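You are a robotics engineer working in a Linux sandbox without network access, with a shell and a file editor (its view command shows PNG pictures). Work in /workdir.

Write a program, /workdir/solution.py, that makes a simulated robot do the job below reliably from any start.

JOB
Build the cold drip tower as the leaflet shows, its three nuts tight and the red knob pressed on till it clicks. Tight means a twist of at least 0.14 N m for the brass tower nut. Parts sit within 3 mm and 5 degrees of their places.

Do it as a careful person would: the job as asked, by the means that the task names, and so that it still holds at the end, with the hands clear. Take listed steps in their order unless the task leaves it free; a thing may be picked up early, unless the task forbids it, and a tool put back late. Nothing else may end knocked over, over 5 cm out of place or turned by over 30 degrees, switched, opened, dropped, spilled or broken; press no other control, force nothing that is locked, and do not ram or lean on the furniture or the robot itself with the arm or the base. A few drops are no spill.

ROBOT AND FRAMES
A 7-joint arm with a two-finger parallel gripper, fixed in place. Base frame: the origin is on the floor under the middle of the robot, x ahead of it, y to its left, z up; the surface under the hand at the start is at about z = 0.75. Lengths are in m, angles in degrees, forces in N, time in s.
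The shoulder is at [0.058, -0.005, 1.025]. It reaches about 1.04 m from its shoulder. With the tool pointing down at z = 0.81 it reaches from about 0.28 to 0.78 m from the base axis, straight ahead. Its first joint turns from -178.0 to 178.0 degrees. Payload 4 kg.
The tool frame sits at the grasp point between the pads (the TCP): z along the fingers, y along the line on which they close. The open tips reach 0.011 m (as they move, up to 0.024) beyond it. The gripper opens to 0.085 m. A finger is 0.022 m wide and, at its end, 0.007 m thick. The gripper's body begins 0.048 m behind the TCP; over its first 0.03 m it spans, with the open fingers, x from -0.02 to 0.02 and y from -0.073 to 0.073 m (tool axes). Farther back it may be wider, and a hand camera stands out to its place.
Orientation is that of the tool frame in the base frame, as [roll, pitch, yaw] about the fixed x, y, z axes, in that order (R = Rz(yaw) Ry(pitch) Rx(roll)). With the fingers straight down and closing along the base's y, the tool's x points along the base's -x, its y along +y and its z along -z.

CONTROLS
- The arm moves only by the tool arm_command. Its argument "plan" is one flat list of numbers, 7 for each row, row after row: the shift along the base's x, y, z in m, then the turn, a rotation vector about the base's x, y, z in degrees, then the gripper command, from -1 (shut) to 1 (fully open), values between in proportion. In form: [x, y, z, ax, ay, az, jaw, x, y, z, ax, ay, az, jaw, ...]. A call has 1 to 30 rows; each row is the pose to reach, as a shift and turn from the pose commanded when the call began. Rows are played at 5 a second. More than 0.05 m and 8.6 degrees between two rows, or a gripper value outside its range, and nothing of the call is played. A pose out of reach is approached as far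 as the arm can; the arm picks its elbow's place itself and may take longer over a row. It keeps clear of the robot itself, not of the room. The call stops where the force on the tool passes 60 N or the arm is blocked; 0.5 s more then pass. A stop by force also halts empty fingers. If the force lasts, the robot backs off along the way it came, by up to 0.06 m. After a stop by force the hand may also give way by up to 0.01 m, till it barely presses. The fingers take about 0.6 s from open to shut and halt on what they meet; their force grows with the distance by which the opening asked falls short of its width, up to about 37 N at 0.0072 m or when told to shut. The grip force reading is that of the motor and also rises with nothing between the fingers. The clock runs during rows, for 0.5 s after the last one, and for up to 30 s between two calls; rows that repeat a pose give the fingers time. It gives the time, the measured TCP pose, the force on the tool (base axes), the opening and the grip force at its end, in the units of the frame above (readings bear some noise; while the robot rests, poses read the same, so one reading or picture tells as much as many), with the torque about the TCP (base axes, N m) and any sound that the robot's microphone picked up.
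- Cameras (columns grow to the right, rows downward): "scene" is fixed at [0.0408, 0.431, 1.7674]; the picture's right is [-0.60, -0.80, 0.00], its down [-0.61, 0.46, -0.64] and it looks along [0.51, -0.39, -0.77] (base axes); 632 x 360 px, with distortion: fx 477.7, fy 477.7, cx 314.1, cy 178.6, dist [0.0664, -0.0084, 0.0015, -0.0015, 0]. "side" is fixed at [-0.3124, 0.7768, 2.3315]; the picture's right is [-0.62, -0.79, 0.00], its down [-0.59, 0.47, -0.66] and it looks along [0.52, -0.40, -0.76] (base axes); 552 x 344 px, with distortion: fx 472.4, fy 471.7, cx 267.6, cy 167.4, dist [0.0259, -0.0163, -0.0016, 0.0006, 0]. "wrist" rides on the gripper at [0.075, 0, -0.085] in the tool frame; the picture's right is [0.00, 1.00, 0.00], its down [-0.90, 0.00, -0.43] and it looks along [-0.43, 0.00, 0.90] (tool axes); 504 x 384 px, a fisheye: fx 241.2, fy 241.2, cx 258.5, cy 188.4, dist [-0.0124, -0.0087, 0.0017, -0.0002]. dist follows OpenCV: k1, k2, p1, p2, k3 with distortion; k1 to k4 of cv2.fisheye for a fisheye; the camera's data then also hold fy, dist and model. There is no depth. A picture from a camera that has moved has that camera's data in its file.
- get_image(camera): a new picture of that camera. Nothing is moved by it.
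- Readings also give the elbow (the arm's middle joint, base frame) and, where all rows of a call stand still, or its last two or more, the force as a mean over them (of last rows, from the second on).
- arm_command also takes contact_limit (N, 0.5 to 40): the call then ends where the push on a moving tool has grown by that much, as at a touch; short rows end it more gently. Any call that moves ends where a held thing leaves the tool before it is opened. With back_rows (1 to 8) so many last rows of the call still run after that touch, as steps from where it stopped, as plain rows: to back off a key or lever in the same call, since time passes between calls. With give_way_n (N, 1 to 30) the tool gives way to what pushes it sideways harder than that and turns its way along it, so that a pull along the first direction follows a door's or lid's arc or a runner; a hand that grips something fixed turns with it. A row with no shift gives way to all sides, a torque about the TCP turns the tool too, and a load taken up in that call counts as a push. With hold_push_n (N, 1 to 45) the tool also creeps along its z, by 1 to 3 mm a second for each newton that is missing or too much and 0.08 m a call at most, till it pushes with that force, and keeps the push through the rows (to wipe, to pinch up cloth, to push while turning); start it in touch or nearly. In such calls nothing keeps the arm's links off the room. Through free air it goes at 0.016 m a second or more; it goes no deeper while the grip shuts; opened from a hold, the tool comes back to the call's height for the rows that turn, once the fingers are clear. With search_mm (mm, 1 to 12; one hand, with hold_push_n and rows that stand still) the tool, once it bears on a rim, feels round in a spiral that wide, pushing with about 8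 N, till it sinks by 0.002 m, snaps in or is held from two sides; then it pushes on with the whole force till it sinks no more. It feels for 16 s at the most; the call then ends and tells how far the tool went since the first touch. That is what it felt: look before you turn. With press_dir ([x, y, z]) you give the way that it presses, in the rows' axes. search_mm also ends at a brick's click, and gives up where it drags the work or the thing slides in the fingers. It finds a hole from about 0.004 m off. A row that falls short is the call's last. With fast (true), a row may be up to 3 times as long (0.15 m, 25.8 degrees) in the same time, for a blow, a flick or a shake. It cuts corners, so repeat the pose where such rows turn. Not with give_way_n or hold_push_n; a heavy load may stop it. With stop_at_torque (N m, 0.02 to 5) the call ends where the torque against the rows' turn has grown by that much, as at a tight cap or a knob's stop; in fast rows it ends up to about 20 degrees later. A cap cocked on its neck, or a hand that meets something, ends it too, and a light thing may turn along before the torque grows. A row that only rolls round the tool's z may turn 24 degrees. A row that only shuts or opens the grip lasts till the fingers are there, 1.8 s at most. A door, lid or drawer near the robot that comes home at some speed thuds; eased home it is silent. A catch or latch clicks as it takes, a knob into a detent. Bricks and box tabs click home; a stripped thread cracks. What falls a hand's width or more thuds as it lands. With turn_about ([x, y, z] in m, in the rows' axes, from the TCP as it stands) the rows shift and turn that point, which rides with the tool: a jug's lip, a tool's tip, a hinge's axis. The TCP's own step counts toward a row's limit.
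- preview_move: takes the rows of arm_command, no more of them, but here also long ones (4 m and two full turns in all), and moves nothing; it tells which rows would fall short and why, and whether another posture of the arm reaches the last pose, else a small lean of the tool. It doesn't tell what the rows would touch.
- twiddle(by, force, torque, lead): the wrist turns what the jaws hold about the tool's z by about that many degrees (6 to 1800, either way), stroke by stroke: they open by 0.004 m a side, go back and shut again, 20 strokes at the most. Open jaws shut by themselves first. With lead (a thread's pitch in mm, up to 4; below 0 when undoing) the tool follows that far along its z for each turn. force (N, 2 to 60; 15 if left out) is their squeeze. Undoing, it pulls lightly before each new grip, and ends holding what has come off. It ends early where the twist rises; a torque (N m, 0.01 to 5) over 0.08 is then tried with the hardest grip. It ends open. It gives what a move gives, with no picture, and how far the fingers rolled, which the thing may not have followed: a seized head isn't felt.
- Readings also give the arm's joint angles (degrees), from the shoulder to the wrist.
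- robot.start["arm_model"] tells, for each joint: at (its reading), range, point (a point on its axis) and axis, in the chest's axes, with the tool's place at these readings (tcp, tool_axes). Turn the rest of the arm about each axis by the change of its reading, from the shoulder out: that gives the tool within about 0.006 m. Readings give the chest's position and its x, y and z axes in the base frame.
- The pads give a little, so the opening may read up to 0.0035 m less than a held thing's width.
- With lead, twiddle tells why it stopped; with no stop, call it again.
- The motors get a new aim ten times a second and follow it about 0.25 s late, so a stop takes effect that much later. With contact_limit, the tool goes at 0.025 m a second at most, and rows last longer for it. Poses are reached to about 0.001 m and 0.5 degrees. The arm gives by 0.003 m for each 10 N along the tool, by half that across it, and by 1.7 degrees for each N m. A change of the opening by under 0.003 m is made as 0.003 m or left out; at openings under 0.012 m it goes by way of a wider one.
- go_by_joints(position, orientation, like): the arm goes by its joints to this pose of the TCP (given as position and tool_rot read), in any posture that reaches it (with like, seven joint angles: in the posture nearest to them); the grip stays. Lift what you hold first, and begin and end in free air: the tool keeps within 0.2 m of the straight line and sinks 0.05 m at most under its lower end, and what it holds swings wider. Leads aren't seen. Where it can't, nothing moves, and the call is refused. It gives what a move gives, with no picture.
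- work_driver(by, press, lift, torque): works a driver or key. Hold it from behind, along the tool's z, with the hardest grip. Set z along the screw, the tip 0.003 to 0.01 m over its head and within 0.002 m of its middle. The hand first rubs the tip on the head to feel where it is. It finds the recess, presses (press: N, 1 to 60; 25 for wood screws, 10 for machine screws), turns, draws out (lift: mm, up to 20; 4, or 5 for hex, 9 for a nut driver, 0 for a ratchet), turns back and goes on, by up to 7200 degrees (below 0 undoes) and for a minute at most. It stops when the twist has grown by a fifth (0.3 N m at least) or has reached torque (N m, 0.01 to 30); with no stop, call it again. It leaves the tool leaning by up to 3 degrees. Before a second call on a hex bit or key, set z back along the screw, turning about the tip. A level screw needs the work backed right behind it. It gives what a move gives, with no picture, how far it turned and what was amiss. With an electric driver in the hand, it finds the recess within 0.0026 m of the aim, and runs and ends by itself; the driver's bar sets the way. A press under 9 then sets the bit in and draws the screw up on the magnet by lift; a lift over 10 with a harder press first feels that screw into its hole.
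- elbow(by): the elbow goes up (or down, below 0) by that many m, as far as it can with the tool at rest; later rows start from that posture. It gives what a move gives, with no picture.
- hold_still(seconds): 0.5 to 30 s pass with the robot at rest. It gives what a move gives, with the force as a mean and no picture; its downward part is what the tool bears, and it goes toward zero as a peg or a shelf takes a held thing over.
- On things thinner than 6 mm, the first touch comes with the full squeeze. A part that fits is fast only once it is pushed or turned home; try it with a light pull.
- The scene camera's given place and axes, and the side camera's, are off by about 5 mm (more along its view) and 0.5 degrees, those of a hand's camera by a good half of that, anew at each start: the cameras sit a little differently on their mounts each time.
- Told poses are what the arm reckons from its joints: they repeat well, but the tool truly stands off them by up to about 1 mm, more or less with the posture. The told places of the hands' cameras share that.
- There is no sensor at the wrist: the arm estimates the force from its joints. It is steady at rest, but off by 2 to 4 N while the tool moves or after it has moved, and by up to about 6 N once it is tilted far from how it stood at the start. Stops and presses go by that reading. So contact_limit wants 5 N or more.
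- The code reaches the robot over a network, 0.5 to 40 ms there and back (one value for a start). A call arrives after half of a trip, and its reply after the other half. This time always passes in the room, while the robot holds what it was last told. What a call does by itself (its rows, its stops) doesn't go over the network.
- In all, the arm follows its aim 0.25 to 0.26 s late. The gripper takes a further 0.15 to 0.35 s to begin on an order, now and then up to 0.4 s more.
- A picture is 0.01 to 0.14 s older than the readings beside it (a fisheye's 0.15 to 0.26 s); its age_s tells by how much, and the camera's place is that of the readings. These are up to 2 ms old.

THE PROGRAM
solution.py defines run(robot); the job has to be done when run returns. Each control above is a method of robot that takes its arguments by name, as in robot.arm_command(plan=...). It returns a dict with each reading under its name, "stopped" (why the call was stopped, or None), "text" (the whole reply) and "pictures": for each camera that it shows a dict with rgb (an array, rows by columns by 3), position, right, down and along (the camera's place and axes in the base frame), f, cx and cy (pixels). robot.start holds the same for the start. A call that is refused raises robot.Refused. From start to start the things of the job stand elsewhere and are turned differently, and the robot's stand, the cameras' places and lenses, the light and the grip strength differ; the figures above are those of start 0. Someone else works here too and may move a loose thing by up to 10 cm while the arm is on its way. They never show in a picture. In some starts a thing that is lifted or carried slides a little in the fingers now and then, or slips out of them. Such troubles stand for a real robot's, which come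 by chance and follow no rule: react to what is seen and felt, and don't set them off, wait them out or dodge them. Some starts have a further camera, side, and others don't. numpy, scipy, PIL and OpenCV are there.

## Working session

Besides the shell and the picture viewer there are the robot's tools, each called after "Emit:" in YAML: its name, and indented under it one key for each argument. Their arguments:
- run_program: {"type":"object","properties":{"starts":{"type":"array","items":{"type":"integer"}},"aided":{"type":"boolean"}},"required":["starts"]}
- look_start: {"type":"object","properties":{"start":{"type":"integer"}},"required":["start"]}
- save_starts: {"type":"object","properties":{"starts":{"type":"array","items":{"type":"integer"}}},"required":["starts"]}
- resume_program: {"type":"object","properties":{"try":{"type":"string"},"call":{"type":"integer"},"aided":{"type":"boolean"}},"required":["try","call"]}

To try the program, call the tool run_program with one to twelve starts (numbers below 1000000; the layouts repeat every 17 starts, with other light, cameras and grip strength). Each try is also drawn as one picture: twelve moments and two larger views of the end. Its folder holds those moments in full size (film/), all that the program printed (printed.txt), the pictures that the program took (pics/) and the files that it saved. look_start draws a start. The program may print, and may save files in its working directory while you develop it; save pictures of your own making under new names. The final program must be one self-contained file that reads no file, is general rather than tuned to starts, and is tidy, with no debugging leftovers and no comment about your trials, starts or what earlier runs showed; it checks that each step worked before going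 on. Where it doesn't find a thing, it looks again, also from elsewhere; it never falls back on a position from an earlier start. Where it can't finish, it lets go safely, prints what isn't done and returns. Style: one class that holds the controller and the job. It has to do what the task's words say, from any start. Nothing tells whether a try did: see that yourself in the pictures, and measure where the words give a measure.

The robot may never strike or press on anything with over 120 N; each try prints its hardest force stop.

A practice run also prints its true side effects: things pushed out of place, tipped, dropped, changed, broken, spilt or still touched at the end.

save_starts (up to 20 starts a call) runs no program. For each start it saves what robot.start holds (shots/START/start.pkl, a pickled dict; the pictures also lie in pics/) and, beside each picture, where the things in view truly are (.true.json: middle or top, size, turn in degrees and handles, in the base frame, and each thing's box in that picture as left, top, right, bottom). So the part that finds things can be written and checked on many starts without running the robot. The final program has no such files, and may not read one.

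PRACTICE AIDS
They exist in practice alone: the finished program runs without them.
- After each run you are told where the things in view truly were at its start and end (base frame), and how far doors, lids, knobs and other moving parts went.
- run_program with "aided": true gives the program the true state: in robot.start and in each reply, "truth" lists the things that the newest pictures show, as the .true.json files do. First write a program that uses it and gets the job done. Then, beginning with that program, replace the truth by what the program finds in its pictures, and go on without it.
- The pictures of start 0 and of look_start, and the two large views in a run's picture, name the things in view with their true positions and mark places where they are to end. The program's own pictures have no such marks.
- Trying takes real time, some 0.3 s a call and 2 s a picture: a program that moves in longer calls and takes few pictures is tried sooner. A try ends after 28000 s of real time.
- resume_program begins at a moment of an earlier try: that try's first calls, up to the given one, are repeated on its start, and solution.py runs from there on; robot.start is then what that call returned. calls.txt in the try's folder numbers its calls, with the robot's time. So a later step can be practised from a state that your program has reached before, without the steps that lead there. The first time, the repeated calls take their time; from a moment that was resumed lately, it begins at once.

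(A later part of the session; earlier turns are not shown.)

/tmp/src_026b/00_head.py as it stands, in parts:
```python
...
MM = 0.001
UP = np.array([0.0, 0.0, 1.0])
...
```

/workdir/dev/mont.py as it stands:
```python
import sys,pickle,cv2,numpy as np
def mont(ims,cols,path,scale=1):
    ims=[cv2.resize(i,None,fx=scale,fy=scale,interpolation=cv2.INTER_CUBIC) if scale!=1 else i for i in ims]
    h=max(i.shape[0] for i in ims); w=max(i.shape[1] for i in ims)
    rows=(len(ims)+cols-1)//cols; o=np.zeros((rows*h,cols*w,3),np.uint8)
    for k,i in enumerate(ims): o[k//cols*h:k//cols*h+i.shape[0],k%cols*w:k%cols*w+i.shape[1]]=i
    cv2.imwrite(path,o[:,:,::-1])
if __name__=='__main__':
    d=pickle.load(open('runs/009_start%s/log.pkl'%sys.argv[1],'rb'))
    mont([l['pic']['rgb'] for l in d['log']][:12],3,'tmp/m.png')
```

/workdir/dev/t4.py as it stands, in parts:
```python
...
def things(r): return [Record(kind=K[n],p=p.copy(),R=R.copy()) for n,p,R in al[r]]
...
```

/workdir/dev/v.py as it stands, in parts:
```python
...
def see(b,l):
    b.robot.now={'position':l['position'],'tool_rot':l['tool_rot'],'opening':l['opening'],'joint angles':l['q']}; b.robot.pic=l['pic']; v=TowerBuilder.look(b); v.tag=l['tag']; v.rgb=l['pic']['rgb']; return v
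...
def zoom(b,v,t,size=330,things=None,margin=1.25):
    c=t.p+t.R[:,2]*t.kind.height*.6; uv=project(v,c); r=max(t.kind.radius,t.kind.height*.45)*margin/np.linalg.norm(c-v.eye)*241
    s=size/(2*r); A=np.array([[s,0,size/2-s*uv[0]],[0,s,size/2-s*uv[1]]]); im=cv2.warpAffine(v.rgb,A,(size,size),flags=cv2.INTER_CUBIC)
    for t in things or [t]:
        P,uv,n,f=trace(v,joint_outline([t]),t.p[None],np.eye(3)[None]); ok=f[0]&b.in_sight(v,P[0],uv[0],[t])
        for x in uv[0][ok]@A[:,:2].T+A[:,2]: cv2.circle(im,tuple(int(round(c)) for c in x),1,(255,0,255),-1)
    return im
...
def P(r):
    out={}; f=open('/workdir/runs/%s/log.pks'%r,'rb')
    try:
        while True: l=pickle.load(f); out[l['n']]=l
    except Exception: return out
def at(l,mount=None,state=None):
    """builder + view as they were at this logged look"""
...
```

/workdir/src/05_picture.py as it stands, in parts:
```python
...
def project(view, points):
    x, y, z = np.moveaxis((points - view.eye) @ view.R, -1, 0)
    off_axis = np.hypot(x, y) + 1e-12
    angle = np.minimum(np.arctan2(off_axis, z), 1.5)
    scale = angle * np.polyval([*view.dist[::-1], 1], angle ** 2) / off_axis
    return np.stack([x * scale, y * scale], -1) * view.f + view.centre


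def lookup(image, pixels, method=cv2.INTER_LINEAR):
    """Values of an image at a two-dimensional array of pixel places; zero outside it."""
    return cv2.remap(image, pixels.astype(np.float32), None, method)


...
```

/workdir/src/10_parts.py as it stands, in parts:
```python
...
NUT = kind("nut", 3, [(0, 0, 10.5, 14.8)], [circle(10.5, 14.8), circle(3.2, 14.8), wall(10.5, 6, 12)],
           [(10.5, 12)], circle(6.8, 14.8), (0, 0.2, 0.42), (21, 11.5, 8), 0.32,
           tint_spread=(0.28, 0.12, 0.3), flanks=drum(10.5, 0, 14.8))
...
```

```bash
cd /workdir && cat src/50_job.py; cat dev/devtail.py
```

```text
    # ------------------------------------------------------------------ handling parts

    def pick(self, thing, station):
        """Takes a part, after looking from close by that it is still there."""
        part, grip = thing.kind, station.grip
        thing.home = self.spot_for(part, thing.p, thing.R)
        thing.R = station.R @ grip.R.T
        self.set_jaws(part.width + PICK_SPARE)
        self.travel(station.q)
        self.move(station.p + UP * station.rise, station.R)
        if self.align([thing], [self.look()]) < CLOSE_MERIT:
            self.decoys.append(thing)
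            raise RuntimeError("the %s is not where it was seen" % part.name)
        p, R = thing.p + thing.R @ grip.p, thing.R @ grip.R
        self.move(p + UP * (station.rise - 0.01), R)
        self.ease_to(p + UP * 4 * MM)
        if self.align([thing], [self.look()]) < LEAST_MERIT:
            raise RuntimeError("the %s is not between the fingers" % part.name)
        self.move(thing.p + thing.R @ grip.p, thing.R @ grip.R)
        if lies(thing):
            self.shift(-UP * 3 * MM, step=0.5 * MM, contact_limit=5)
        self.set_jaws(0)
        if abs(self.width - part.width) > 4.5 * MM:
            raise RuntimeError("the fingers did not close on the %s" % part.name)
        view = self.look()
        if part.three_armed:
            self.search([thing], [view], *SHELF_PLAY)
        self.fit([[thing]], [view], ON_TABLE / [2, 2, 1, 1, 1, 1])
        thing.home.p, self.held = thing.p, thing
        self.note_grip()
        self.trace_load(view)
        if not self.shift(UP * station.rise):
            raise RuntimeError("the %s could not be lifted" % part.name)

    def ease_to(self, p):
        """Goes to a place that should be free, slowly enough to stop at a touch."""
        if not any(self.move(p, step=5 * MM, contact_limit=10) for _ in range(2)):
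            raise RuntimeError("the hand met something on its way")

    def line_up(self, goal, height, aside=np.zeros(3), yaw=0.0):
        """Brings the held part into the attitude of the goal and over it, with its foot at this height."""
        part = self.held
        R = squared(part.R, goal.R)
        if part.kind.three_armed:
            R = turn(UP * (wrap(bearing(goal.R[:, 0]) - bearing(R[:, 0]), 120) + yaw)) @ R
        self.line = goal.p + aside
        if not self.move(at_height(self.line, height) + R @ self.grip.p, R @ self.grip.R):
            raise RuntimeError("the %s could not be lined up" % part.kind.name)

    def carry(self, goal):
        """Takes the held part to where it hangs over the goal."""
        part = self.held.kind
        station = self.stations(part, goal, [self.grip], PLACE_SPARE, self.columns(goal.around))[0]
        if station.gap < -MM:
            raise RuntimeError("the %s sits badly in the fingers" % part.name)
        self.travel(station.q)
        self.line_up(goal, goal.p[2] + goal.rise)

    def descend(self, goal, lowest):
        """Lowers the held part, edging towards its line, till it touches or is this low; slowly where it may touch."""
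        part, rows = self.held, []
        z, off = part.p[2], (self.line - part.p)[:2]
        while z > lowest and len(rows) < 30:
            likely = z < goal.p[2] + 0.012 or -0.018 < z - goal.entry < 0.008 or goal.rise < 0.05
            z = max(z - (2 * MM if likely else 5 * MM), lowest)
            rows.append([*off * min(0.5, MM / (span(off) + 1e-9)), z - part.p[2], 0, 0, 0])
        if rows:
            self.play(rows, contact_limit=7)
            self.check_hold()

    def bear_down(self, **options):
        self.play([np.zeros(6)] * 4, hold_push_n=8, press_dir=[0, 0, -1], **options)
        self.check_hold()

    def coax(self, goal, seated):
        """Pushes on a part that bears short of its place, then feels for the hole; tells whether it sank."""
        part, sunk = self.held, self.held.p[2] - 1.2 * MM
        self.bear_down()
        for _ in range(2):
            if part.p[2] > max(sunk, seated):
                self.bear_down(search_mm=4)
                self.line_up(goal, part.p[2] + MM, (part.p - goal.p) / 2)
        return part.p[2] < sunk

    def hop(self, goal):
        """Lifts a part that has caught on a rod and tries it at places round about; tells whether it sank."""
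        stuck = self.held.p[2]
        on_tip = stuck > goal.entry - 4 * MM
        middle = (self.line if on_tip else self.held.p) - goal.p
        for count, offset in enumerate(HOPS if on_tip else 0.7 * HOPS[:12]):
            self.line_up(goal, stuck + 3 * MM, middle + offset, (0, 0.8, -0.8)[count % 3])
            self.descend(goal, stuck - 5 * MM)
            if stuck - 3 * MM < self.held.p[2] and abs(self.held.p[2] - stuck) > 0.7 * MM:
                self.descend(goal, stuck - 5 * MM)
            if self.held.p[2] < stuck - 3 * MM:
                return True
        self.line_up(goal, stuck + MM, middle)
        return False

    def sink(self, goal):
        """Lowers the held part to its place by touch; tells whether it got there."""
        part, seat, depth = self.held, goal.p[2], goal.entry - goal.p[2]
        seated = seat + np.clip(depth / 4, MM, 3 * MM) if depth else np.inf
        self.descend(goal, goal.entry + 5 * MM)
        while part.p[2] > seat + MM:
            before = part.p[2]
            self.descend(goal, seat - 4 * MM)
            if part.p[2] > max(before - 1.5 * MM, seat + MM):
                on_rod = part.kind in (PILLAR, SHELF) and part.p[2] > seated
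                if not (on_rod and self.hop(goal) or self.coax(goal, np.inf if on_rod else seated)):
                    break
        near_enough = seat + np.clip(depth / 3, 2 * MM, 5 * MM)
        if part.p[2] > near_enough:
            self.find_in_hand(self.look())
        return not depth or part.p[2] < near_enough and span(part.p - goal.p) < 7 * MM

    def check_hold(self):
        if self.width < self.held.kind.width - 5 * MM:
            raise RuntimeError("the %s has left the fingers" % self.held.kind.name)

    def let_go(self, goal):
        """Opens the fingers a little and draws them up and clear."""
        part, self.held = self.held, None
        part.p, part.R = goal.p, squared(part.R, goal.R)
        self.set_jaws(part.kind.width + PLACE_SPARE + MM)
        clear = max(goal.p[2] + goal.rise, part.p[2] + part.kind.height + 0.02)
        if not self.shift(UP * (clear + tip_reach(self.width) + 0.005 - self.p[2]), step=0.015):
            raise RuntimeError("the hand could not leave the %s" % part.kind.name)
        return part

    def put_down(self, spot):
        self.carry(spot)
        self.find_in_hand(self.look())
        self.line_up(spot, spot.p[2] + spot.rise - 4 * MM)
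        if not self.sink(spot):
            raise RuntimeError("the %s could not be put down" % self.held.kind.name)
        thing = self.let_go(spot)
        if self.align([thing], [self.look()]) < LEAST_MERIT:
            raise RuntimeError("the %s does not stand where it was put" % thing.kind.name)

    def restage(self, thing, keep_clear=()):
        """Stands a part on a free spot within easy reach; tells whether the hand could get at it."""
        spot = self.free_spot(thing, keep_clear)
        choice = self.choose_to_stand(thing, spot)
        if choice:
            self.pick(*choice)
            self.put_down(spot)
        return bool(choice)

    # ------------------------------------------------------------------ the job

    def rod_distances(self):
        return span(self.base.p + ROD_CIRCLE * level(THIRDS) @ self.base.R.T - self.shoulder)

    def draw_base_in(self):
        """Drags the base a stretch nearer, unless the hand can already stand upright over each of its rods."""
        if self.rod_distances().max() < FARTHEST_ROD:
            self.rods = ROD_CIRCLE * level(THIRDS[np.argsort(-self.rod_distances())])
            return
        haul = next((haul for haul in self.hauls() if self.station_for_haul(haul).gap > 4 * MM), None)
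        if not haul or self.drags >= 8:
            raise RuntimeError("the base stands too far off")
        if not all(self.restage(thing, haul.lane) for thing in haul.in_way):
            raise RuntimeError("the way for the base cannot be cleared")
        self.drags += 1
        self.drag(haul, self.station_for_haul(haul))

    def drag(self, haul, station):
        """Drags the base by a rod, and looks where it ended."""
        self.set_jaws(ROD.width + ROD_SPARE)
        self.travel(station.q)
        self.move(station.p + UP * station.rise, station.R)
        if self.agreement([self.base], [self.look()])[0] < LEAST_MERIT / 2:
            raise RuntimeError("the base is no longer where it was seen")
        self.ease_to(station.p)
        self.set_jaws(0)
        if self.width < ROD.width / 3:
            raise RuntimeError("the fingers did not close on the rod")
        try:
            self.shift(haul.shift, step=5 * MM, contact_limit=40)
        finally:
            way = at_height(self.p - station.p, 0)
            veer = wrap(bearing(haul.shift) - bearing(haul.rod - self.base.p))
            swing = turn(UP * veer * (1 - np.exp(-span(way) / 0.12)))
            self.put_tower(haul.rod + way + swing @ (self.base.p - haul.rod), swing @ self.base.R)
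        self.set_jaws(ROD.width + ROD_SPARE)
        self.shift(UP * station.rise, step=0.015)
        self.find_tower(self.views_of_tower())

    def fetch(self, task):
        """Takes a part for this step in a grip that suits its place in the tower; one that lies is first stood up."""
        grips = grips_for(task.kind, task.leans, task.offsets)
        for thing in filter(lies, self.loose(task.kind)):
            self.restage(thing)
        for _ in range(3):
            things = [thing for thing in self.loose(task.kind) if not lies(thing)]
            things = [thing for thing in things if thing is self.dropped] or things
            if not things:
                raise RuntimeError("no %s is to be had" % task.kind.name)
            choice = self.choose(things, grips, self.seat_of(task))
            if choice:
                return self.pick(*choice)
            nearest = min(things, key=lambda thing: span(thing.p - self.shoulder))
            if not (task.kind in ON_THE_TABLE or nearest is self.dropped) or not self.restage(nearest):
                break
        raise RuntimeError("there is no grip that gets the %s to its place" % task.kind.name)

    def look_down_on(self, spot):
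        """A view of the tower from above, with nothing of the hand before it."""
        heading = bearing(spot - self.shoulder)
        views = self.tour([(at_height(spot - 0.06 * level(heading), self.tower_top() + 0.06), heading, 0)])
        return views[0] if views else self.look()

    def sight_tower(self, view, support):
        """Follows the tower, and the part in it that matters now, as far as they show past the hand's load."""
        if self.agreement(self.tower(), [view])[0] < LEAST_MERIT / 2:
            raise RuntimeError("the tower is no longer where it was seen")
        self.fit([self.tower()], [view], ON_TABLE / 6, (1.5, 1.25))
        self.fit([[support]], [view], ON_TABLE / 12, (1.25,))

    def install(self, task):
        """Sets the held part into the tower; one that the tower holds fast is taken to be on."""
        self.carry(self.seat_of(task))
        for _ in range(3):
            view = self.look()
            self.sight_tower(view, self.seat_of(task).support)
            self.find_in_hand(view)
            goal = self.seat_of(task)
            self.line_up(goal, goal.p[2] + goal.rise - 3 * MM)
            self.sounds = ""
            if self.sink(goal) or not self.draw_out(goal):
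                break
        else:
            raise RuntimeError("the %s does not go into its place" % task.kind.name)
        if task.kind is NUT:
            self.tighten()
            goal.p[2] = NUT_HOME
        if task.kind is KNOB:
            self.press_on()
            goal.p[2] = KNOB_HOME
        self.held.placed = True
        self.inspect(self.let_go(goal))

    def draw_out(self, goal):
        """Lifts the held part off the tower again; where it is held fast it is set back, and that is told."""
        start = self.p
        if self.shift(UP * (goal.p[2] + goal.rise - self.held.p[2]), step=5 * MM, contact_limit=14):
            return True
        self.move(start, step=3 * MM, contact_limit=25)
        return False

    def inspect(self, part):
        """Looks that a part sits in its place, and notes how the tower stands now."""
        views = [self.look_down_on(self.base.p)]
        if self.align(self.tower(), views, 10 * MM) < 1.6 * LEAST_MERIT or self.align([part], views, 2 * MM) < CLOSE_MERIT:
            views = self.views_of_tower()
            self.find_tower(views)
            if self.align([part], views, 2 * MM) < LEAST_MERIT:
                part.placed, self.dropped = False, part
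                raise RuntimeError("the %s is not in its place" % part.kind.name)

    def tighten(self):
        """Runs the nut down its thread and pulls it tight; notes it if that fails."""
        rolled = 0
        for _ in range(6):
            self.take(self.robot.twiddle(by=1800, force=20, torque=NUT_TORQUE, lead=NUT_PITCH))
            rolled += self.now["fingers rolled"]
            if self.now["stopped"]:
                break
        self.jaw = 2 * self.width / FULL_WIDTH - 1
        if "torque asked for" not in (self.now["stopped"] or ""):
            self.faults.append("a nut did not get tight")
        elif rolled < NUT_LEAST_TURN:
            self.faults.append("a nut got tight before it was down")

    def press_on(self):
        """Presses the knob harder and harder till it clicks."""
        for force in (15, 25, 35, 45):
            if "snap" not in self.sounds:
                self.play([np.zeros(6)] * 10, hold_push_n=force, press_dir=[0, 0, -1])
        if "snap" not in self.sounds:
            self.faults.append("the knob did not click")

    def rise_clear(self):
        """Lifts the hand and its load straight up over what stands right by it."""
        lowest, columns = lowest_of(self.load_shape(), self.p, self.R), self.columns()
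        beside = span(columns[:, :2] - self.p[:2]) < columns[:, 2] + 0.05
        self.shift(UP * max(columns[beside, 3].max(initial=TABLE) + 0.015 - lowest, 0), step=0.012)

    def free_hand(self):
        """Gets the hand clear after a mishap, and puts back what it holds."""
        self.rest()
        if self.held and self.width < self.held.kind.width - 5 * MM:
            self.things = [thing for thing in self.things if thing is not self.held]
            self.dropped, self.held = self.held, None
        if not self.held and self.jaw < -0.99:
            self.set_jaws(self.width + PLACE_SPARE)
        self.rise_clear()
        if self.held:
            self.put_down(self.held.home)

    def give_up(self):
        """Leaves the hand empty and clear; what cannot be put back is lowered onto whatever is under it."""
        with contextlib.suppress(*self.mishaps):
            self.free_hand()
        if self.held:
            with contextlib.suppress(*self.mishaps):
                self.shift(UP * (TABLE - self.held.p[2]), step=5 * MM, contact_limit=8)
            with contextlib.suppress(*self.mishaps):
                self.let_go(self.spot_for(self.held.kind, self.held.p, self.held.R))

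    def next_job(self):
        """Does the next thing that is to be done."""
        if not self.first_views:
            self.survey()
        elif self.rods is None:
            self.draw_base_in()
        else:
            task = STEPS[len(self.tower()) - 1]
            self.fetch(task)
            self.install(task)

    def work(self):
        """Goes through the leaflet; after a mishap it looks again and tries anew."""
        failures = 0
        while len(self.tower()) <= len(STEPS) and failures < 6:
            try:
                if failures:
                    self.free_hand()
                    self.survey()
                self.next_job()
                failures = 0
            except self.mishaps as mishap:
                print("Mishap:", mishap)
                failures += 1
        if failures:
            self.give_up()
        self.faults += ["the %s is not in" % task.kind.name for task in STEPS[max(len(self.tower()) - 1, 0):]]
        print("Not done: " + "; ".join(self.faults) if self.faults else "The tower is built.")


def run(robot):
    TowerBuilder(robot).work()


import pickle, time, traceback
FULL = False
LAY = True
STRESS = 1.5
DROPS, MORE = [], 0
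np.set_printoptions(suppress=True, linewidth=200, precision=1)
NAMES = {'tower base': BASE, 'wooden pillar': PILLAR, 'ring shelf': SHELF, 'banded carafe': CARAFE, 'carafe funnel': FUNNEL, 'amber grounds glass': AMBER,
         'steel filter': FILTER, 'spreader dish': DISH, 'blue water glass': BLUE, 'valve needle': NEEDLE, 'wooden lid': LID}


class Spy:
    def __init__(s, robot): s.r = robot; s.start = robot.start; s.Refused = robot.Refused; s.last = None; s.n = 0
    def __getattr__(s, name):
        def call(**k):
            s.last = getattr(s.r, name)(**k); s.n += 1; return s.last
        return call


class Dev(TowerBuilder):
    def __init__(s, robot):
        super().__init__(Spy(robot)); s.file = open('log.pks', 'wb'); s.out = open('dev.txt', 'w'); s.looks = 0; s.tag = ''; s.t0 = time.time(); s.truth = []; s.known = set(robot.start);  s.rng = np.random.default_rng(int(abs(robot.start['position'][0]) * 1e4))
        s.drops = list(DROPS) + list(s.rng.choice(['shelf', 'nut', 'filter', 'dish', 'lid', 'knob', 'funnel'], MORE, replace=False))
    def say(s, *a): print("%4.0f" % s.now["clock"], *[str(x).replace("the force on the tool changed by as much as was asked; the commanded pose now lies on the row's line, as far along as the tool got", "TOUCH") for x in a], file=s.out, flush=True)
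    def take(s, reply):
        super().take(reply)
        extra = [l for l in reply['text'].split('\n') if l.split(':')[0] not in s.known and not l.startswith(("joints allow", "strokes", "mean force"))]
        extra = [l for l in extra if not l.startswith('stops so far')]
        if 'heard' in reply['text']: extra.append(repr(reply.get('heard')))
        if extra: s.say('      >', ' | '.join(extra).replace('; the commanded pose is now the measured one', '')[:260], 'foot' if s.held else 'tcp', (s.held.p if s.held else s.p) * 1e3, 'F', s.force, 'w%.1f' % (s.width * 1e3))
    def state(s):
        return [(t.kind.name, t.p.copy(), t.R.copy(), t.placed, t is s.held) for t in s.things]
    def look(s):
        v = super().look(); r = s.robot.last; s.truth = r.get('truth') or []; s.looks += 1
        pickle.dump(dict(n=s.looks, tag=s.tag, q=s.now['joint angles'], position=s.now['position'], tool_rot=s.now['tool_rot'], opening=s.now['opening'], pic=r['pictures']['wrist'],
                         truth=s.truth, things=s.state(), mount=s.mount.copy(), grip=s.grip and (s.grip.p, s.grip.R), traced=s.traced, clock=s.now['clock']), s.file); s.file.flush()
        s.view = v; return v
    def true(s, t):
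        c = [x for x in s.truth if NAMES.get(x['name']) is t.kind]
        if not c: return ''
        mid = t.p + t.R @ ([.0155, 0, .006] if t.kind is SHELF else [0, 0, t.kind.height / 2])
        x = min(c, key=lambda x: np.linalg.norm(x['centre'] - mid)); e = x['centre'] - mid
        if t.kind is SHELF: e = x['centre'] - .0155 * level(x['yaw'] + 90.) - t.p - t.R[:, 2] * .006
        return 'TRUE-EST %s tilt %s%s' % (e * 1e3, x['tilt'], ' yaw %.1f' % wrap(x['yaw'] + 90 - bearing(t.R[:, 0]), 120) if t.kind.three_armed else '')
    def align(s, group, views, reach=5 * MM):
        p, R = group[0].p, group[0].R; a = super().align(group, views, reach); t = group[0]
        s.say('   #%d confirm' % s.looks, t.kind.name, len(group), 'agree %.2f' % a, 'moved', (t.p - p)[:2] * 1e3, '%.1f' % turn_between(R, t.R)[2], s.true(t)); return a
    def bear_down(s, **k):
        p = s.p; super().bear_down(**k); s.say('      BEAR', 'search' if k else '', (s.p - p) * 1e3, 'foot %.1f' % (s.held.p[2] * 1e3), 'F', s.force)
    def find_in_hand(s, view):
        t = s.held; p, R = t.p, t.R; a = s.agreement([t], [view])[0]; super().find_in_hand(view)
        s.say('      in hand agree %.2f>%.2f' % (a, s.agreement([t], [view])[0]), 'moved', (t.p - p) * 1e3, 'turn(tool)', turn_between(R, t.R) @ s.R, 'w%.1f' % (s.width * 1e3), s.true(t))
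    def survey(s):
        s.tag = 'survey'; s.say('SURVEY from #%d' % (s.looks + 1))
        try: super().survey()
        except RuntimeError as e: s.say('MISHAP in survey', e); raise
        s.say('   mount', np.round(s.mount * [1e3, 1e3, 1e3, 10, 10, 10], 1), 'base %.3f' % span(s.base.p - s.shoulder), ' '.join('%s %.2f' % (t.kind.name[:4], t.merit) for t in s.things if not t.placed and t is not s.rack))
    def pick(s, thing, station):
        s.tag = 'pick'; s.say('PICK', thing.kind.name, thing.p[:2] * 1e3, 'lean %.0f gap %.1f' % (np.degrees(np.arctan2(station.R[2, 0], -station.R[2, 2])), station.gap * 1e3), np.degrees(station.q).round(), 'real %.0f call %d' % (time.time() - s.t0, s.robot.n))
        super().pick(thing, station); s.tag = 'held'; s.say('      gripped', s.true(thing.home and Record(kind=thing.kind, p=thing.home.p, R=thing.R)), 'traced', len(s.traced), 'grip-plan', (s.grip.p - station.grip.p) * 1e3)
        s.tag = 'lifted'; v = s.look(); s.tag = 'held'; s.say('      #%d lifted agree %.2f' % (s.looks, s.agreement([thing], [v])[0]), s.true(thing))
    def inspect(s, part):
        s.tag = 'inspect'; super().inspect(part)
    def descend(s, goal, lowest):
        super().descend(goal, lowest)
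        if not s.now['stopped']: s.say('      down to', (s.held.p - goal.p) * 1e3)
    def draw_out(s, goal):
        ok = super().draw_out(goal); s.say('   NOTE draw_out', ok); return ok
    def sight_tower(s, view, support):
        p = support.p; super().sight_tower(view, support)
        s.say('   #%d sight agree %.2f' % (s.looks, s.agreement(s.tower(), [view])[0]), support.kind.name, 'agree %.2f' % s.agreement([support], [view])[0], 'moved', (support.p - p)[:2] * 1e3, 'off base', (support.p - s.base.p)[:2] * 1e3, s.true(support))
    def hop(s, goal):
        s.say('      HOP from', (s.held.p - goal.p) * 1e3); ok = super().hop(goal); s.say('      HOP', ok, (s.held.p - goal.p) * 1e3); return ok
    def find_fallen(s, views, levels):
        s.tag = 'fallen'; s.say('   FALLEN', s.dropped.kind.name, 'lost at', s.dropped.p * 1e3, 'from #%d' % (s.looks + 1)); super().find_fallen(views, levels)
        t = s.dropped; s.say('   FALLEN found', not s.missing(t.kind), 'merit %.2f' % t.merit, middle_of(t) * 1e3, 'tilt %.1f' % np.degrees(np.arccos(t.R[2, 2])), s.true(t))
    def follow(s, route, spheres, columns):
        if s.held and s.held.kind.name in s.drops:
            s.drops.remove(s.held.kind.name); path = s.filled_in(route, 0.01); k = max(int(len(path) * s.rng.uniform(0.05, 0.6)), 12)
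            super().follow(list(path[:k]), spheres, columns); s.say('DROP', s.held.kind.name, s.held.p * 1e3)
            s.set_jaws(s.width + 0.012); s.rest(); s.set_jaws(0); raise RuntimeError('dropped on purpose')
        super().follow(route, spheres, columns)
    def line_up(s, goal, height, *a):
        if STRESS and goal.support is not None and not hasattr(goal, 'err'):
            goal.err = STRESS * MM * level(s.rng.uniform(0, 360)); goal.p = goal.p + goal.err; s.say('      stress', goal.err @ s.R * 1e3)
        super().line_up(goal, height, *a)
    def tighten(s):
        if FULL: super().tighten()
    def sink(s, goal):
        ok = super().sink(goal); s.say('   sink', ok, 'off', (s.held.p - goal.p) * 1e3, 'F', s.force); return ok
    def let_go(s, goal):
        s.tag = 'after'; goal.p = goal.p - getattr(goal, 'err', 0); return super().let_go(goal)
    def drag(s, haul, station):
        s.tag = 'drag'; s.say('DRAG', haul.shift * 1e3, 'gap %.1f' % (station.gap * 1e3), 'off %.0f' % wrap(bearing(station.R[:, 1]) - bearing(haul.shift), 180), np.degrees(station.q).round()); super().drag(haul, station)
    def go_by_joints(s, q):
        q0 = s.q; ok = super().go_by_joints(q); s.say('      by joints', ok, np.degrees(q - q0).round()); return ok
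    def next_job(s):
        try: super().next_job()
        except RuntimeError as e: s.say('MISHAP', e); raise
    def free_hand(s):
        try: super().free_hand()
        except RuntimeError as e: s.say('MISHAP in recovery', e); raise


def lay(d):
    d.survey()
    for part in d.rng.permutation(np.array([NUT, KNOB, CARAFE, AMBER, BLUE, PILLAR, NEEDLE], object)):
        try:
            things = d.loose(part); choice = None
            for _ in range(30):
                spot = d.free_spot(Record(**{**vars(things[0]), 'kind': LID}), [(*(d.base.p + d.rng.normal(0, .2, 3))[:2], .1, 0) for _ in range(5)]); R = lying(d.rng.uniform(0, 360))
                spot = d.spot_for(part, spot.p + UP * (part.radius + MM) - R[:, 2] * part.height / 2, R); spot.rise = 0.06
                choice = d.choose(things, grips_from_side(part), spot)
                if choice: break
            if not choice: d.say('NOTE cannot lay', part.name); continue
            d.pick(*choice); d.carry(spot); d.descend(spot, spot.p[2] - 2 * MM); t = d.let_go(spot); d.say('DROP laid', part.name, middle_of(t) * 1e3, bearing(R[:, 2]))
            d.things = [x for x in d.things if x is not t]; d.dropped = t; d.survey()
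            for t in filter(lies, d.loose(part)): d.say('NOTE restage', d.restage(t))
        except RuntimeError as e:
            d.say('MISHAP', e)
            try: d.free_hand(); d.survey()
            except RuntimeError as e: d.give_up()


def run(robot):
    d = Dev(robot)
    try: lay(d) if LAY else d.work()
    except Exception: d.say(traceback.format_exc()); print(traceback.format_exc()[-600:])
    d.say('END real %.0f' % (time.time() - d.t0))
```

```bash
cd /workdir && cat dev/v.py dev/t32.py dev/t38.py dev/brief.sh dev/ed.py; ls; ls runs 2>/dev/null | tail -20
```

```text
import sys,pickle,glob,os,time
sys.path.insert(0,'/workdir/dev')
from mont import mont
exec(compile(''.join(open(f).read() for f in sorted(glob.glob('/workdir/src/*.py'))).replace('"name": name,','"name": name, "pieces": outline,'),'src','exec'))
np.set_printoptions(suppress=True,linewidth=200,precision=2)
M0=np.r_[np.array([2.29,1.63,-9.11])*1e-3,[-.24,-.06,-.08]]
START=pickle.load(open('/workdir/shots/0/start.pkl','rb'))
class Fake:
    start=START; Refused=KeyError
    def hold_still(s,**k): return s.now
    def get_image(s,**k): return {'pictures':{'wrist':s.pic}}
def builder(m=np.zeros(6)):
    b=TowerBuilder(Fake()); b.mount=np.array(m); return b
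def see(b,l):
    b.robot.now={'position':l['position'],'tool_rot':l['tool_rot'],'opening':l['opening'],'joint angles':l['q']}; b.robot.pic=l['pic']; v=TowerBuilder.look(b); v.tag=l['tag']; v.rgb=l['pic']['rgb']; return v
def L(r):
    d=pickle.load(open('/workdir/runs/%s/log.pkl'%r,'rb')); return d['log'] if isinstance(d,dict) else d
SETS=['009_start%d'%i for i in range(9)]+['021_start%d'%i for i in (0,17,9,10,11,12,13,14,15,16)]
NAMES={'tower base':BASE,'wooden pillar':PILLAR,'ring shelf':SHELF,'banded carafe':CARAFE,'carafe funnel':FUNNEL,'amber grounds glass':AMBER,'steel filter':FILTER,'spreader dish':DISH,'blue water glass':BLUE,'valve needle':NEEDLE,'wooden lid':LID}
def truth(tr):
    out=[]
    for t in tr:
        if t['name'] not in NAMES: continue
        k=NAMES[t['name']]; p=np.array([*t['centre'][:2],t['foot_top_z'][0]]); yaw=t['yaw']+90
        if k is SHELF: p=p-.0155*level(yaw)
        out.append(Record(kind=k,p=p,R=turn(UP*yaw),placed=k is BASE))
    return out
def truth0(r):
    import json
    n=int(r.split('start')[1])%17
    d=json.load(open(glob.glob('/workdir/shots/%d/pics/*scene.true.json'%n)[0])); 
    return truth(d if isinstance(d,list) else d['things'])
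def draw(b,v,things,s=3,col=(255,0,255)):
    im=cv2.resize(v.rgb,None,fx=s,fy=s,interpolation=cv2.INTER_CUBIC)
    for t in things:
        P,uv,n,f=trace(v,joint_outline([t]),t.p[None],np.eye(3)[None]); ok=f[0]&b.in_sight(v,P[0],uv[0],[t])
        for x in uv[0][ok]: cv2.circle(im,tuple(int(round(c)) for c in (x+.5)*s-.5),1,col,-1)
    return im
def zoom(b,v,t,size=330,things=None,margin=1.25):
    c=t.p+t.R[:,2]*t.kind.height*.6; uv=project(v,c); r=max(t.kind.radius,t.kind.height*.45)*margin/np.linalg.norm(c-v.eye)*241
    s=size/(2*r); A=np.array([[s,0,size/2-s*uv[0]],[0,s,size/2-s*uv[1]]]); im=cv2.warpAffine(v.rgb,A,(size,size),flags=cv2.INTER_CUBIC)
    for t in things or [t]:
        P,uv,n,f=trace(v,joint_outline([t]),t.p[None],np.eye(3)[None]); ok=f[0]&b.in_sight(v,P[0],uv[0],[t])
        for x in uv[0][ok]@A[:,:2].T+A[:,2]: cv2.circle(im,tuple(int(round(c)) for c in x),1,(255,0,255),-1)
    return im
KN={k.name:k for k in [BASE,PILLAR,NEEDLE,RACK,*ON_THE_TABLE]}
def P(r):
    out={}; f=open('/workdir/runs/%s/log.pks'%r,'rb')
    try:
        while True: l=pickle.load(f); out[l['n']]=l
    except Exception: return out
def at(l,mount=None,state=None):
    """builder + view as they were at this logged look"""
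    b=builder(l['mount'] if mount is None else mount); b.things=[Record(kind=KN[n],p=p.copy(),R=R.copy(),placed=pl) for n,p,R,pl,h in (state or l)['things']]
    for t,x in zip(b.things,(state or l)['things']):
        if x[4]: b.held=t; b.grip=Record(p=l['grip'][0],R=l['grip'][1],cost=0); b.traced=l.get('traced')
        if t.kind is BASE: b.base=t
        if t.kind is RACK: b.rack=t
    return b,see(b,l)
exec(open('dev/v.py').read())
def surveys(ls):
    out=[];cur=[]
    for n,l in ls.items():
        if l['tag']=='survey': cur.append(n)
        elif cur: out.append(cur); cur=[]
    return out
ims=[]
for r,k,first in eval(sys.argv[1]):
    ls=P(r); S=surveys(ls); s=[x for x in S if x[0]>=first][0]; e=s[-1]+1 if s[-1]+1 in ls else s[-1]
    print(r,s[0],s[-1]); b,_=at(ls[e]); views=[see(b,ls[n]) for n in s]; b.first_views=[see(b,ls[n]) for n in S[0]]
    tr=[t for n in s for t in ls[n]['truth'] if t['tilt']>20 and NAMES[t['name']] is k][0]; C=np.array(tr['centre'])
    b.things=[t for t in b.things if slant_of(t)<.1 and (t.kind is not k or k is PILLAR)]; b.dropped=Record(home=Record(p=np.zeros(3)))
    b.map_table(views); near=(span(MAP-C)<.4)*b.top; b.paint(near,b.columns([b.base,b.rack]),0,0)
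    t0=time.time(); G=list(b.resting_guesses(k,views,{},near)); t1=time.time()
    for g in G: g.p0=middle_of(g); b.settle(g,b.nearest(views,g.p),3)
    print(len(G),'%.0f %.0f s'%(t1-t0,time.time()-t1))
    for g in sorted(G,key=lambda g:-g.merit)[:7]: print('  %.2f agree %.2f'%(g.merit,b.agreement([g],b.nearest(views,g.p))[0]),'err',((C-middle_of(g))*1e3).round(),'tilt %.0f'%np.degrees(np.arccos(g.R[2,2])),'yaw %.0f'%bearing(g.R[:,2]),k.tint and b.tint(g,views)-k.tint)
    g=max(G,key=lambda g:g.merit); ims+=[zoom(b,v,g,300,margin=1.6) for v in b.nearest(views,g.p,3)]
ims+=[ims[0]*0]*(-len(ims)%6)
cv2.imwrite('/tmp/a.png',np.vstack([np.hstack(ims[i:i+6]) for i in range(0,len(ims),6)])[...,::-1])
exec(open('dev/v.py').read())
ims=[]
for r in ('028_start35','028_start37'):
    ls=P(r); first=True
    for n,l in ls.items():
        if l['tag']=='survey' and ls.get(n-1,{}).get('tag') in('after',):
            pass
        if l['tag']=='survey' and ls.get(n-1,{}).get('tag')=='lifted':
            held=[x for x in ls[n-1]['things'] if x[4]][0]; k=KN[held[0]]
            import re
            m=[x for x in re.findall(r'DROP laid (.*?) \[([^\]]*)\] (\S+)',open('runs/%s/dev.txt'%r).read()) if x[0]==k.name]
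            if not m or k in(PILLAR,AMBER,BLUE): continue
            c=np.array(m[0][1].split(),float)*MM; R=lying(float(m[0][2])); t=Record(kind=k,p=c-R[:,2]*k.height/2,R=R,placed=False)
            b,_=at(ls[n]); vs=[see(b,ls[i]) for i in range(n,n+13)]; vs=b.nearest(vs,c+.0*UP,8)
            vs=sorted(vs,key=lambda v:-int(lookup(v.mask,project(v,c)[None,None],0)[0,0]==2))[:3]
            ims+=[zoom(b,v,t,260,margin=2) for v in vs]; print(r,n,k.name)
ims+=[ims[0]*0]*(-len(ims)%6)
cv2.imwrite('/tmp/a.png',np.vstack([np.hstack(ims[i:i+6]) for i in range(0,len(ims),6)])[...,::-1])
#!/bin/sh
grep -E "DROP|FALLEN|MISHAP|PICK|HOP|sink|NOTE|DRAG" runs/$1/dev.txt | cut -c1-140 | sed 's/ *real.*//; s/PICK \(.*\) \[.*\] lean \(.*\) gap.*/PICK \1 \2/; s/ F \[.*//; s/; the commanded.*//' | awk '{printf "%s%s", ($2=="PICK"||$2=="DROP"||$2=="FALLEN"?"\n":" |"), $0}' | tr -s ' '; echo
def sub(f,a,b,n=1):
    s=open(f).read(); assert s.count(a)>=1,(f,a); open(f,'w').write(s.replace(a,b) if n==0 else s.replace(a,b,n))
def between(f,a,b,new):
    s=open(f).read(); i=s.index(a); j=s.index(b,i) if b else len(s); open(f,'w').write(s[:i]+new+s[j:])
__pycache__
build.sh
dev
exp
mk.sh
pics
runs
shots
solution.py
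src
start0
tmp
024_start25
024_start26
024_start27
024_start31
024_start34
024_start36
024_start46
025_start0
026_start40
026_start41
026_start43
026_start49
026_start53
026_start63
027_start28
027_start30
027_start33
027_start38
028_start35
028_start37
```

```bash
cd /workdir && grep -E "DROP|FALLEN|SURVEY|MISHAP|NOTE|PICK" runs/028_start35/dev.txt | cut -c1-150 | head -50
cat > dev/t39.py <<'E'
exec(open('dev/v.py').read())
import re
ls=P('028_start35'); ims=[]
def crop(v,c,r,size=330):
    uv=project(v,c); rr=r/np.linalg.norm(c-v.eye)*241; s=size/(2*rr)
    return cv2.warpAffine(v.rgb,np.array([[s,0,size/2-s*uv[0]],[0,s,size/2-s*uv[1]]]),(size,size),flags=cv2.INTER_CUBIC)
for n in range(140,147):
    l=ls[n]; print(n,l['tag'],[x[0] for x in l['things'] if x[4]])
b,_=at(ls[145]); t=b.held
for n in (142,143,144,145):
    b,v=at(ls[n]); c=[x for x in b.things if x.kind is NUT]; c=min(c,key=lambda x:np.linalg.norm(x.p-b.p)); ims.append(zoom(b,v,c,330,margin=2))
m=[x for x in re.findall(r'DROP laid (.*?) \[([^\]]*)\] (\S+)',open('runs/028_start35/dev.txt').read()) if x[0]=='nut'][0]; c=np.array(m[1].split(),float)*MM
vs=[see(b,ls[i]) for i in ls if i>=146 and i<175]; vs=[v for v in vs if lookup(v.mask,project(v,c)[None,None],0)[0,0]==2]; vs=sorted(vs,key=lambda v:np.linalg.norm(v.eye-c))[:4]
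ims+=[crop(v,c,.021) for v in vs]; print([np.round(np.linalg.norm(v.eye-c),2) for v in vs])
cv2.imwrite('/tmp/a.png',np.vstack([np.hstack(ims[i:i+4]) for i in range(0,len(ims),4)])[...,::-1])
E
python3 dev/t39.py
```

```text
   0 SURVEY from #1
  79 PICK knob [ 307.2 -570.1] lean 60 gap 12.0 [-92.  55.   0. 106.  79. -54. -22.] real 59 call 58
 129 DROP laid knob [  34.  -438.   760.6] 25.870436758860972
 129 SURVEY from #22
 188 PICK needle [ 386.1 -236.1] lean 70 gap 12.0 [-88.  42.  -0. 136.  98. -70.  -2.] real 135 call 128
 244 DROP laid needle [480.  -26.  757.5] -23.49732622907219
 244 SURVEY from #40
 295    FALLEN needle lost at [434.1  -6.1 757.5] from #53
 410    FALLEN found False merit 0.51 [480.  -26.  757.5] tilt 90.0 TRUE-EST [ 3.  -0.  -1.5] tilt 93
 410 PICK blue glass [ -46.6 -575.6] lean 60 gap 12.0 [-75.  47.  -0. 109. -86. -55.  28.] real 283 call 238
 465 DROP laid blue glass [540.   62.  782.9] 56.49339175202273
 465 SURVEY from #66
 520 PICK amber glass [ 196.7 -344.3] lean 80 gap 12.0 [-12.  69.   0. 138. -93. -77. -28.] real 368 call 309
 575 DROP laid amber glass [640. 164. 779.] 60.068994990260656
 575 SURVEY from #84
 626 PICK pillar [ 466.2 -198. ] lean 60 gap 12.0 [ 12.  32.   1. 140. -76. -57.   9.] real 439 call 374
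 683 DROP laid pillar [534. -34. 760.] -135.62235777134663
 683 SURVEY from #101
 736    FALLEN pillar lost at [569.7   1.  760. ] from #115
 786    FALLEN found False merit 0.65 [ 472.6 -154.6  766.2] tilt 99.0 TRUE-EST [ 0.4  0.6 -0.2] tilt 99
 786 PICK pillar [ 490.4 -200.7] lean -39 gap 12.0 [ 12.  36.  -2. 122.  67.  45.  40.] real 562 call 453
 835 NOTE restage True
 835 PICK carafe [ 590.1 -328. ] lean 60 gap 12.0 [  -7.   67.   -0.   56. -124.  -87.   53.] real 603 call 485
 882 DROP laid carafe [ -20.  -528.   782.7] -43.075378770741956
 882 SURVEY from #128
 935    FALLEN carafe lost at [ -45.6 -504.1  782.7] from #142
 935    FALLEN found False merit 0.64 [ -20.  -528.   782.7] tilt 90.0 TRUE-EST [-5.  -4.  -0.7] tilt 90
 935 PICK nut [ 328.5 -306. ] lean 48 gap 12.0 [-11.  41.   1. 139. -77. -47.  -1.] real 707 call 554
 999 DROP laid nut [644.   64.  761.5] 150.7305400683276
 999 SURVEY from #146
1072    FALLEN nut lost at [650.5  60.4 761.5] from #159
1110    FALLEN found False merit 0.76 [644.   64.  761.5] tilt 90.0 
140 survey []
141 survey []
142 pick []
143 pick []
144 pick []
145 lifted ['nut']
146 survey []
[np.float64(0.43), np.float64(0.45), np.float64(0.5), np.float64(0.51)]
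```

View /tmp/a.png

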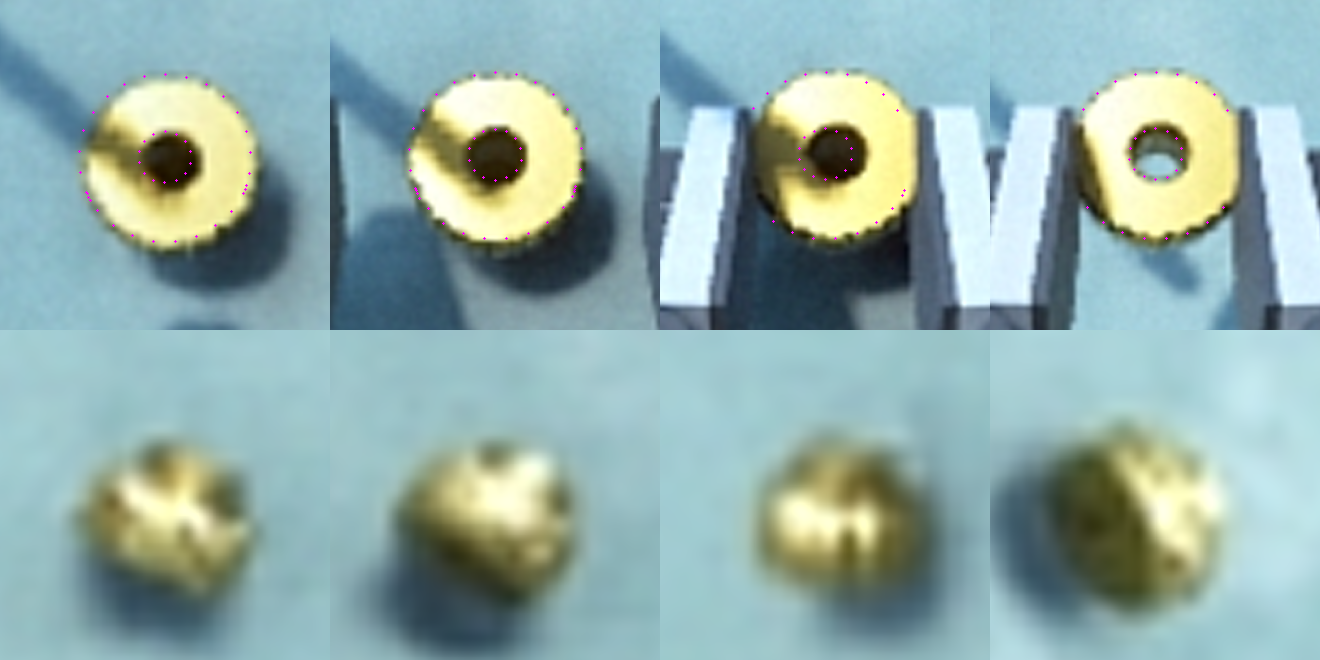

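```bash
cd /workdir && cat > dev/t40.py <<'E'
exec(open('dev/v.py').read())
C=[]
for r in ['028_start35','028_start37','027_start28','027_start30','026_start40','026_start41']:
    ls=P(r)
    for n,l in ls.items():
        eye=np.array(l['pic']['position']); al=np.array(l['pic']['along'])
        for i,x in enumerate(l['things']):
            if x[0] in('nut',) and not x[4]:
                d=x[1]+UP*.007-eye; D=np.linalg.norm(d); el=np.degrees(np.arcsin(-d[2]/D))
                if D<.2 and el<42 and d@al/D>.6: C.append((D*(1+max(el,0)/40),r,n,i,D,el,l))
C.sort(key=lambda c:c[0]); ims=[]
for c in C:
    b,v=at(c[-1]); t=b.things[c[3]]
    if lookup(v.mask,project(v,t.p+UP*.007)[None,None],0)[0,0]!=2: continue
    print(c[1:6]); ims.append(zoom(b,v,t,330,margin=1.7))
    if len(ims)==8: break
ims+=[ims[0]*0]*(-len(ims)%4)
cv2.imwrite('/tmp/a.png',np.vstack([np.hstack(ims[i:i+4]) for i in range(0,len(ims),4)])[...,::-1])
E
python3 dev/t40.py
```

```text
('027_start28', 177, 19, np.float64(0.1759677066848533), np.float64(38.482331290235166))
('026_start40', 25, 18, np.float64(0.19675877793826024), np.float64(31.429611134567633))
('027_start28', 176, 19, np.float64(0.17836793604484436), np.float64(39.22746159906717))
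('026_start40', 24, 18, np.float64(0.19959338657849585), np.float64(32.28193603417354))
```

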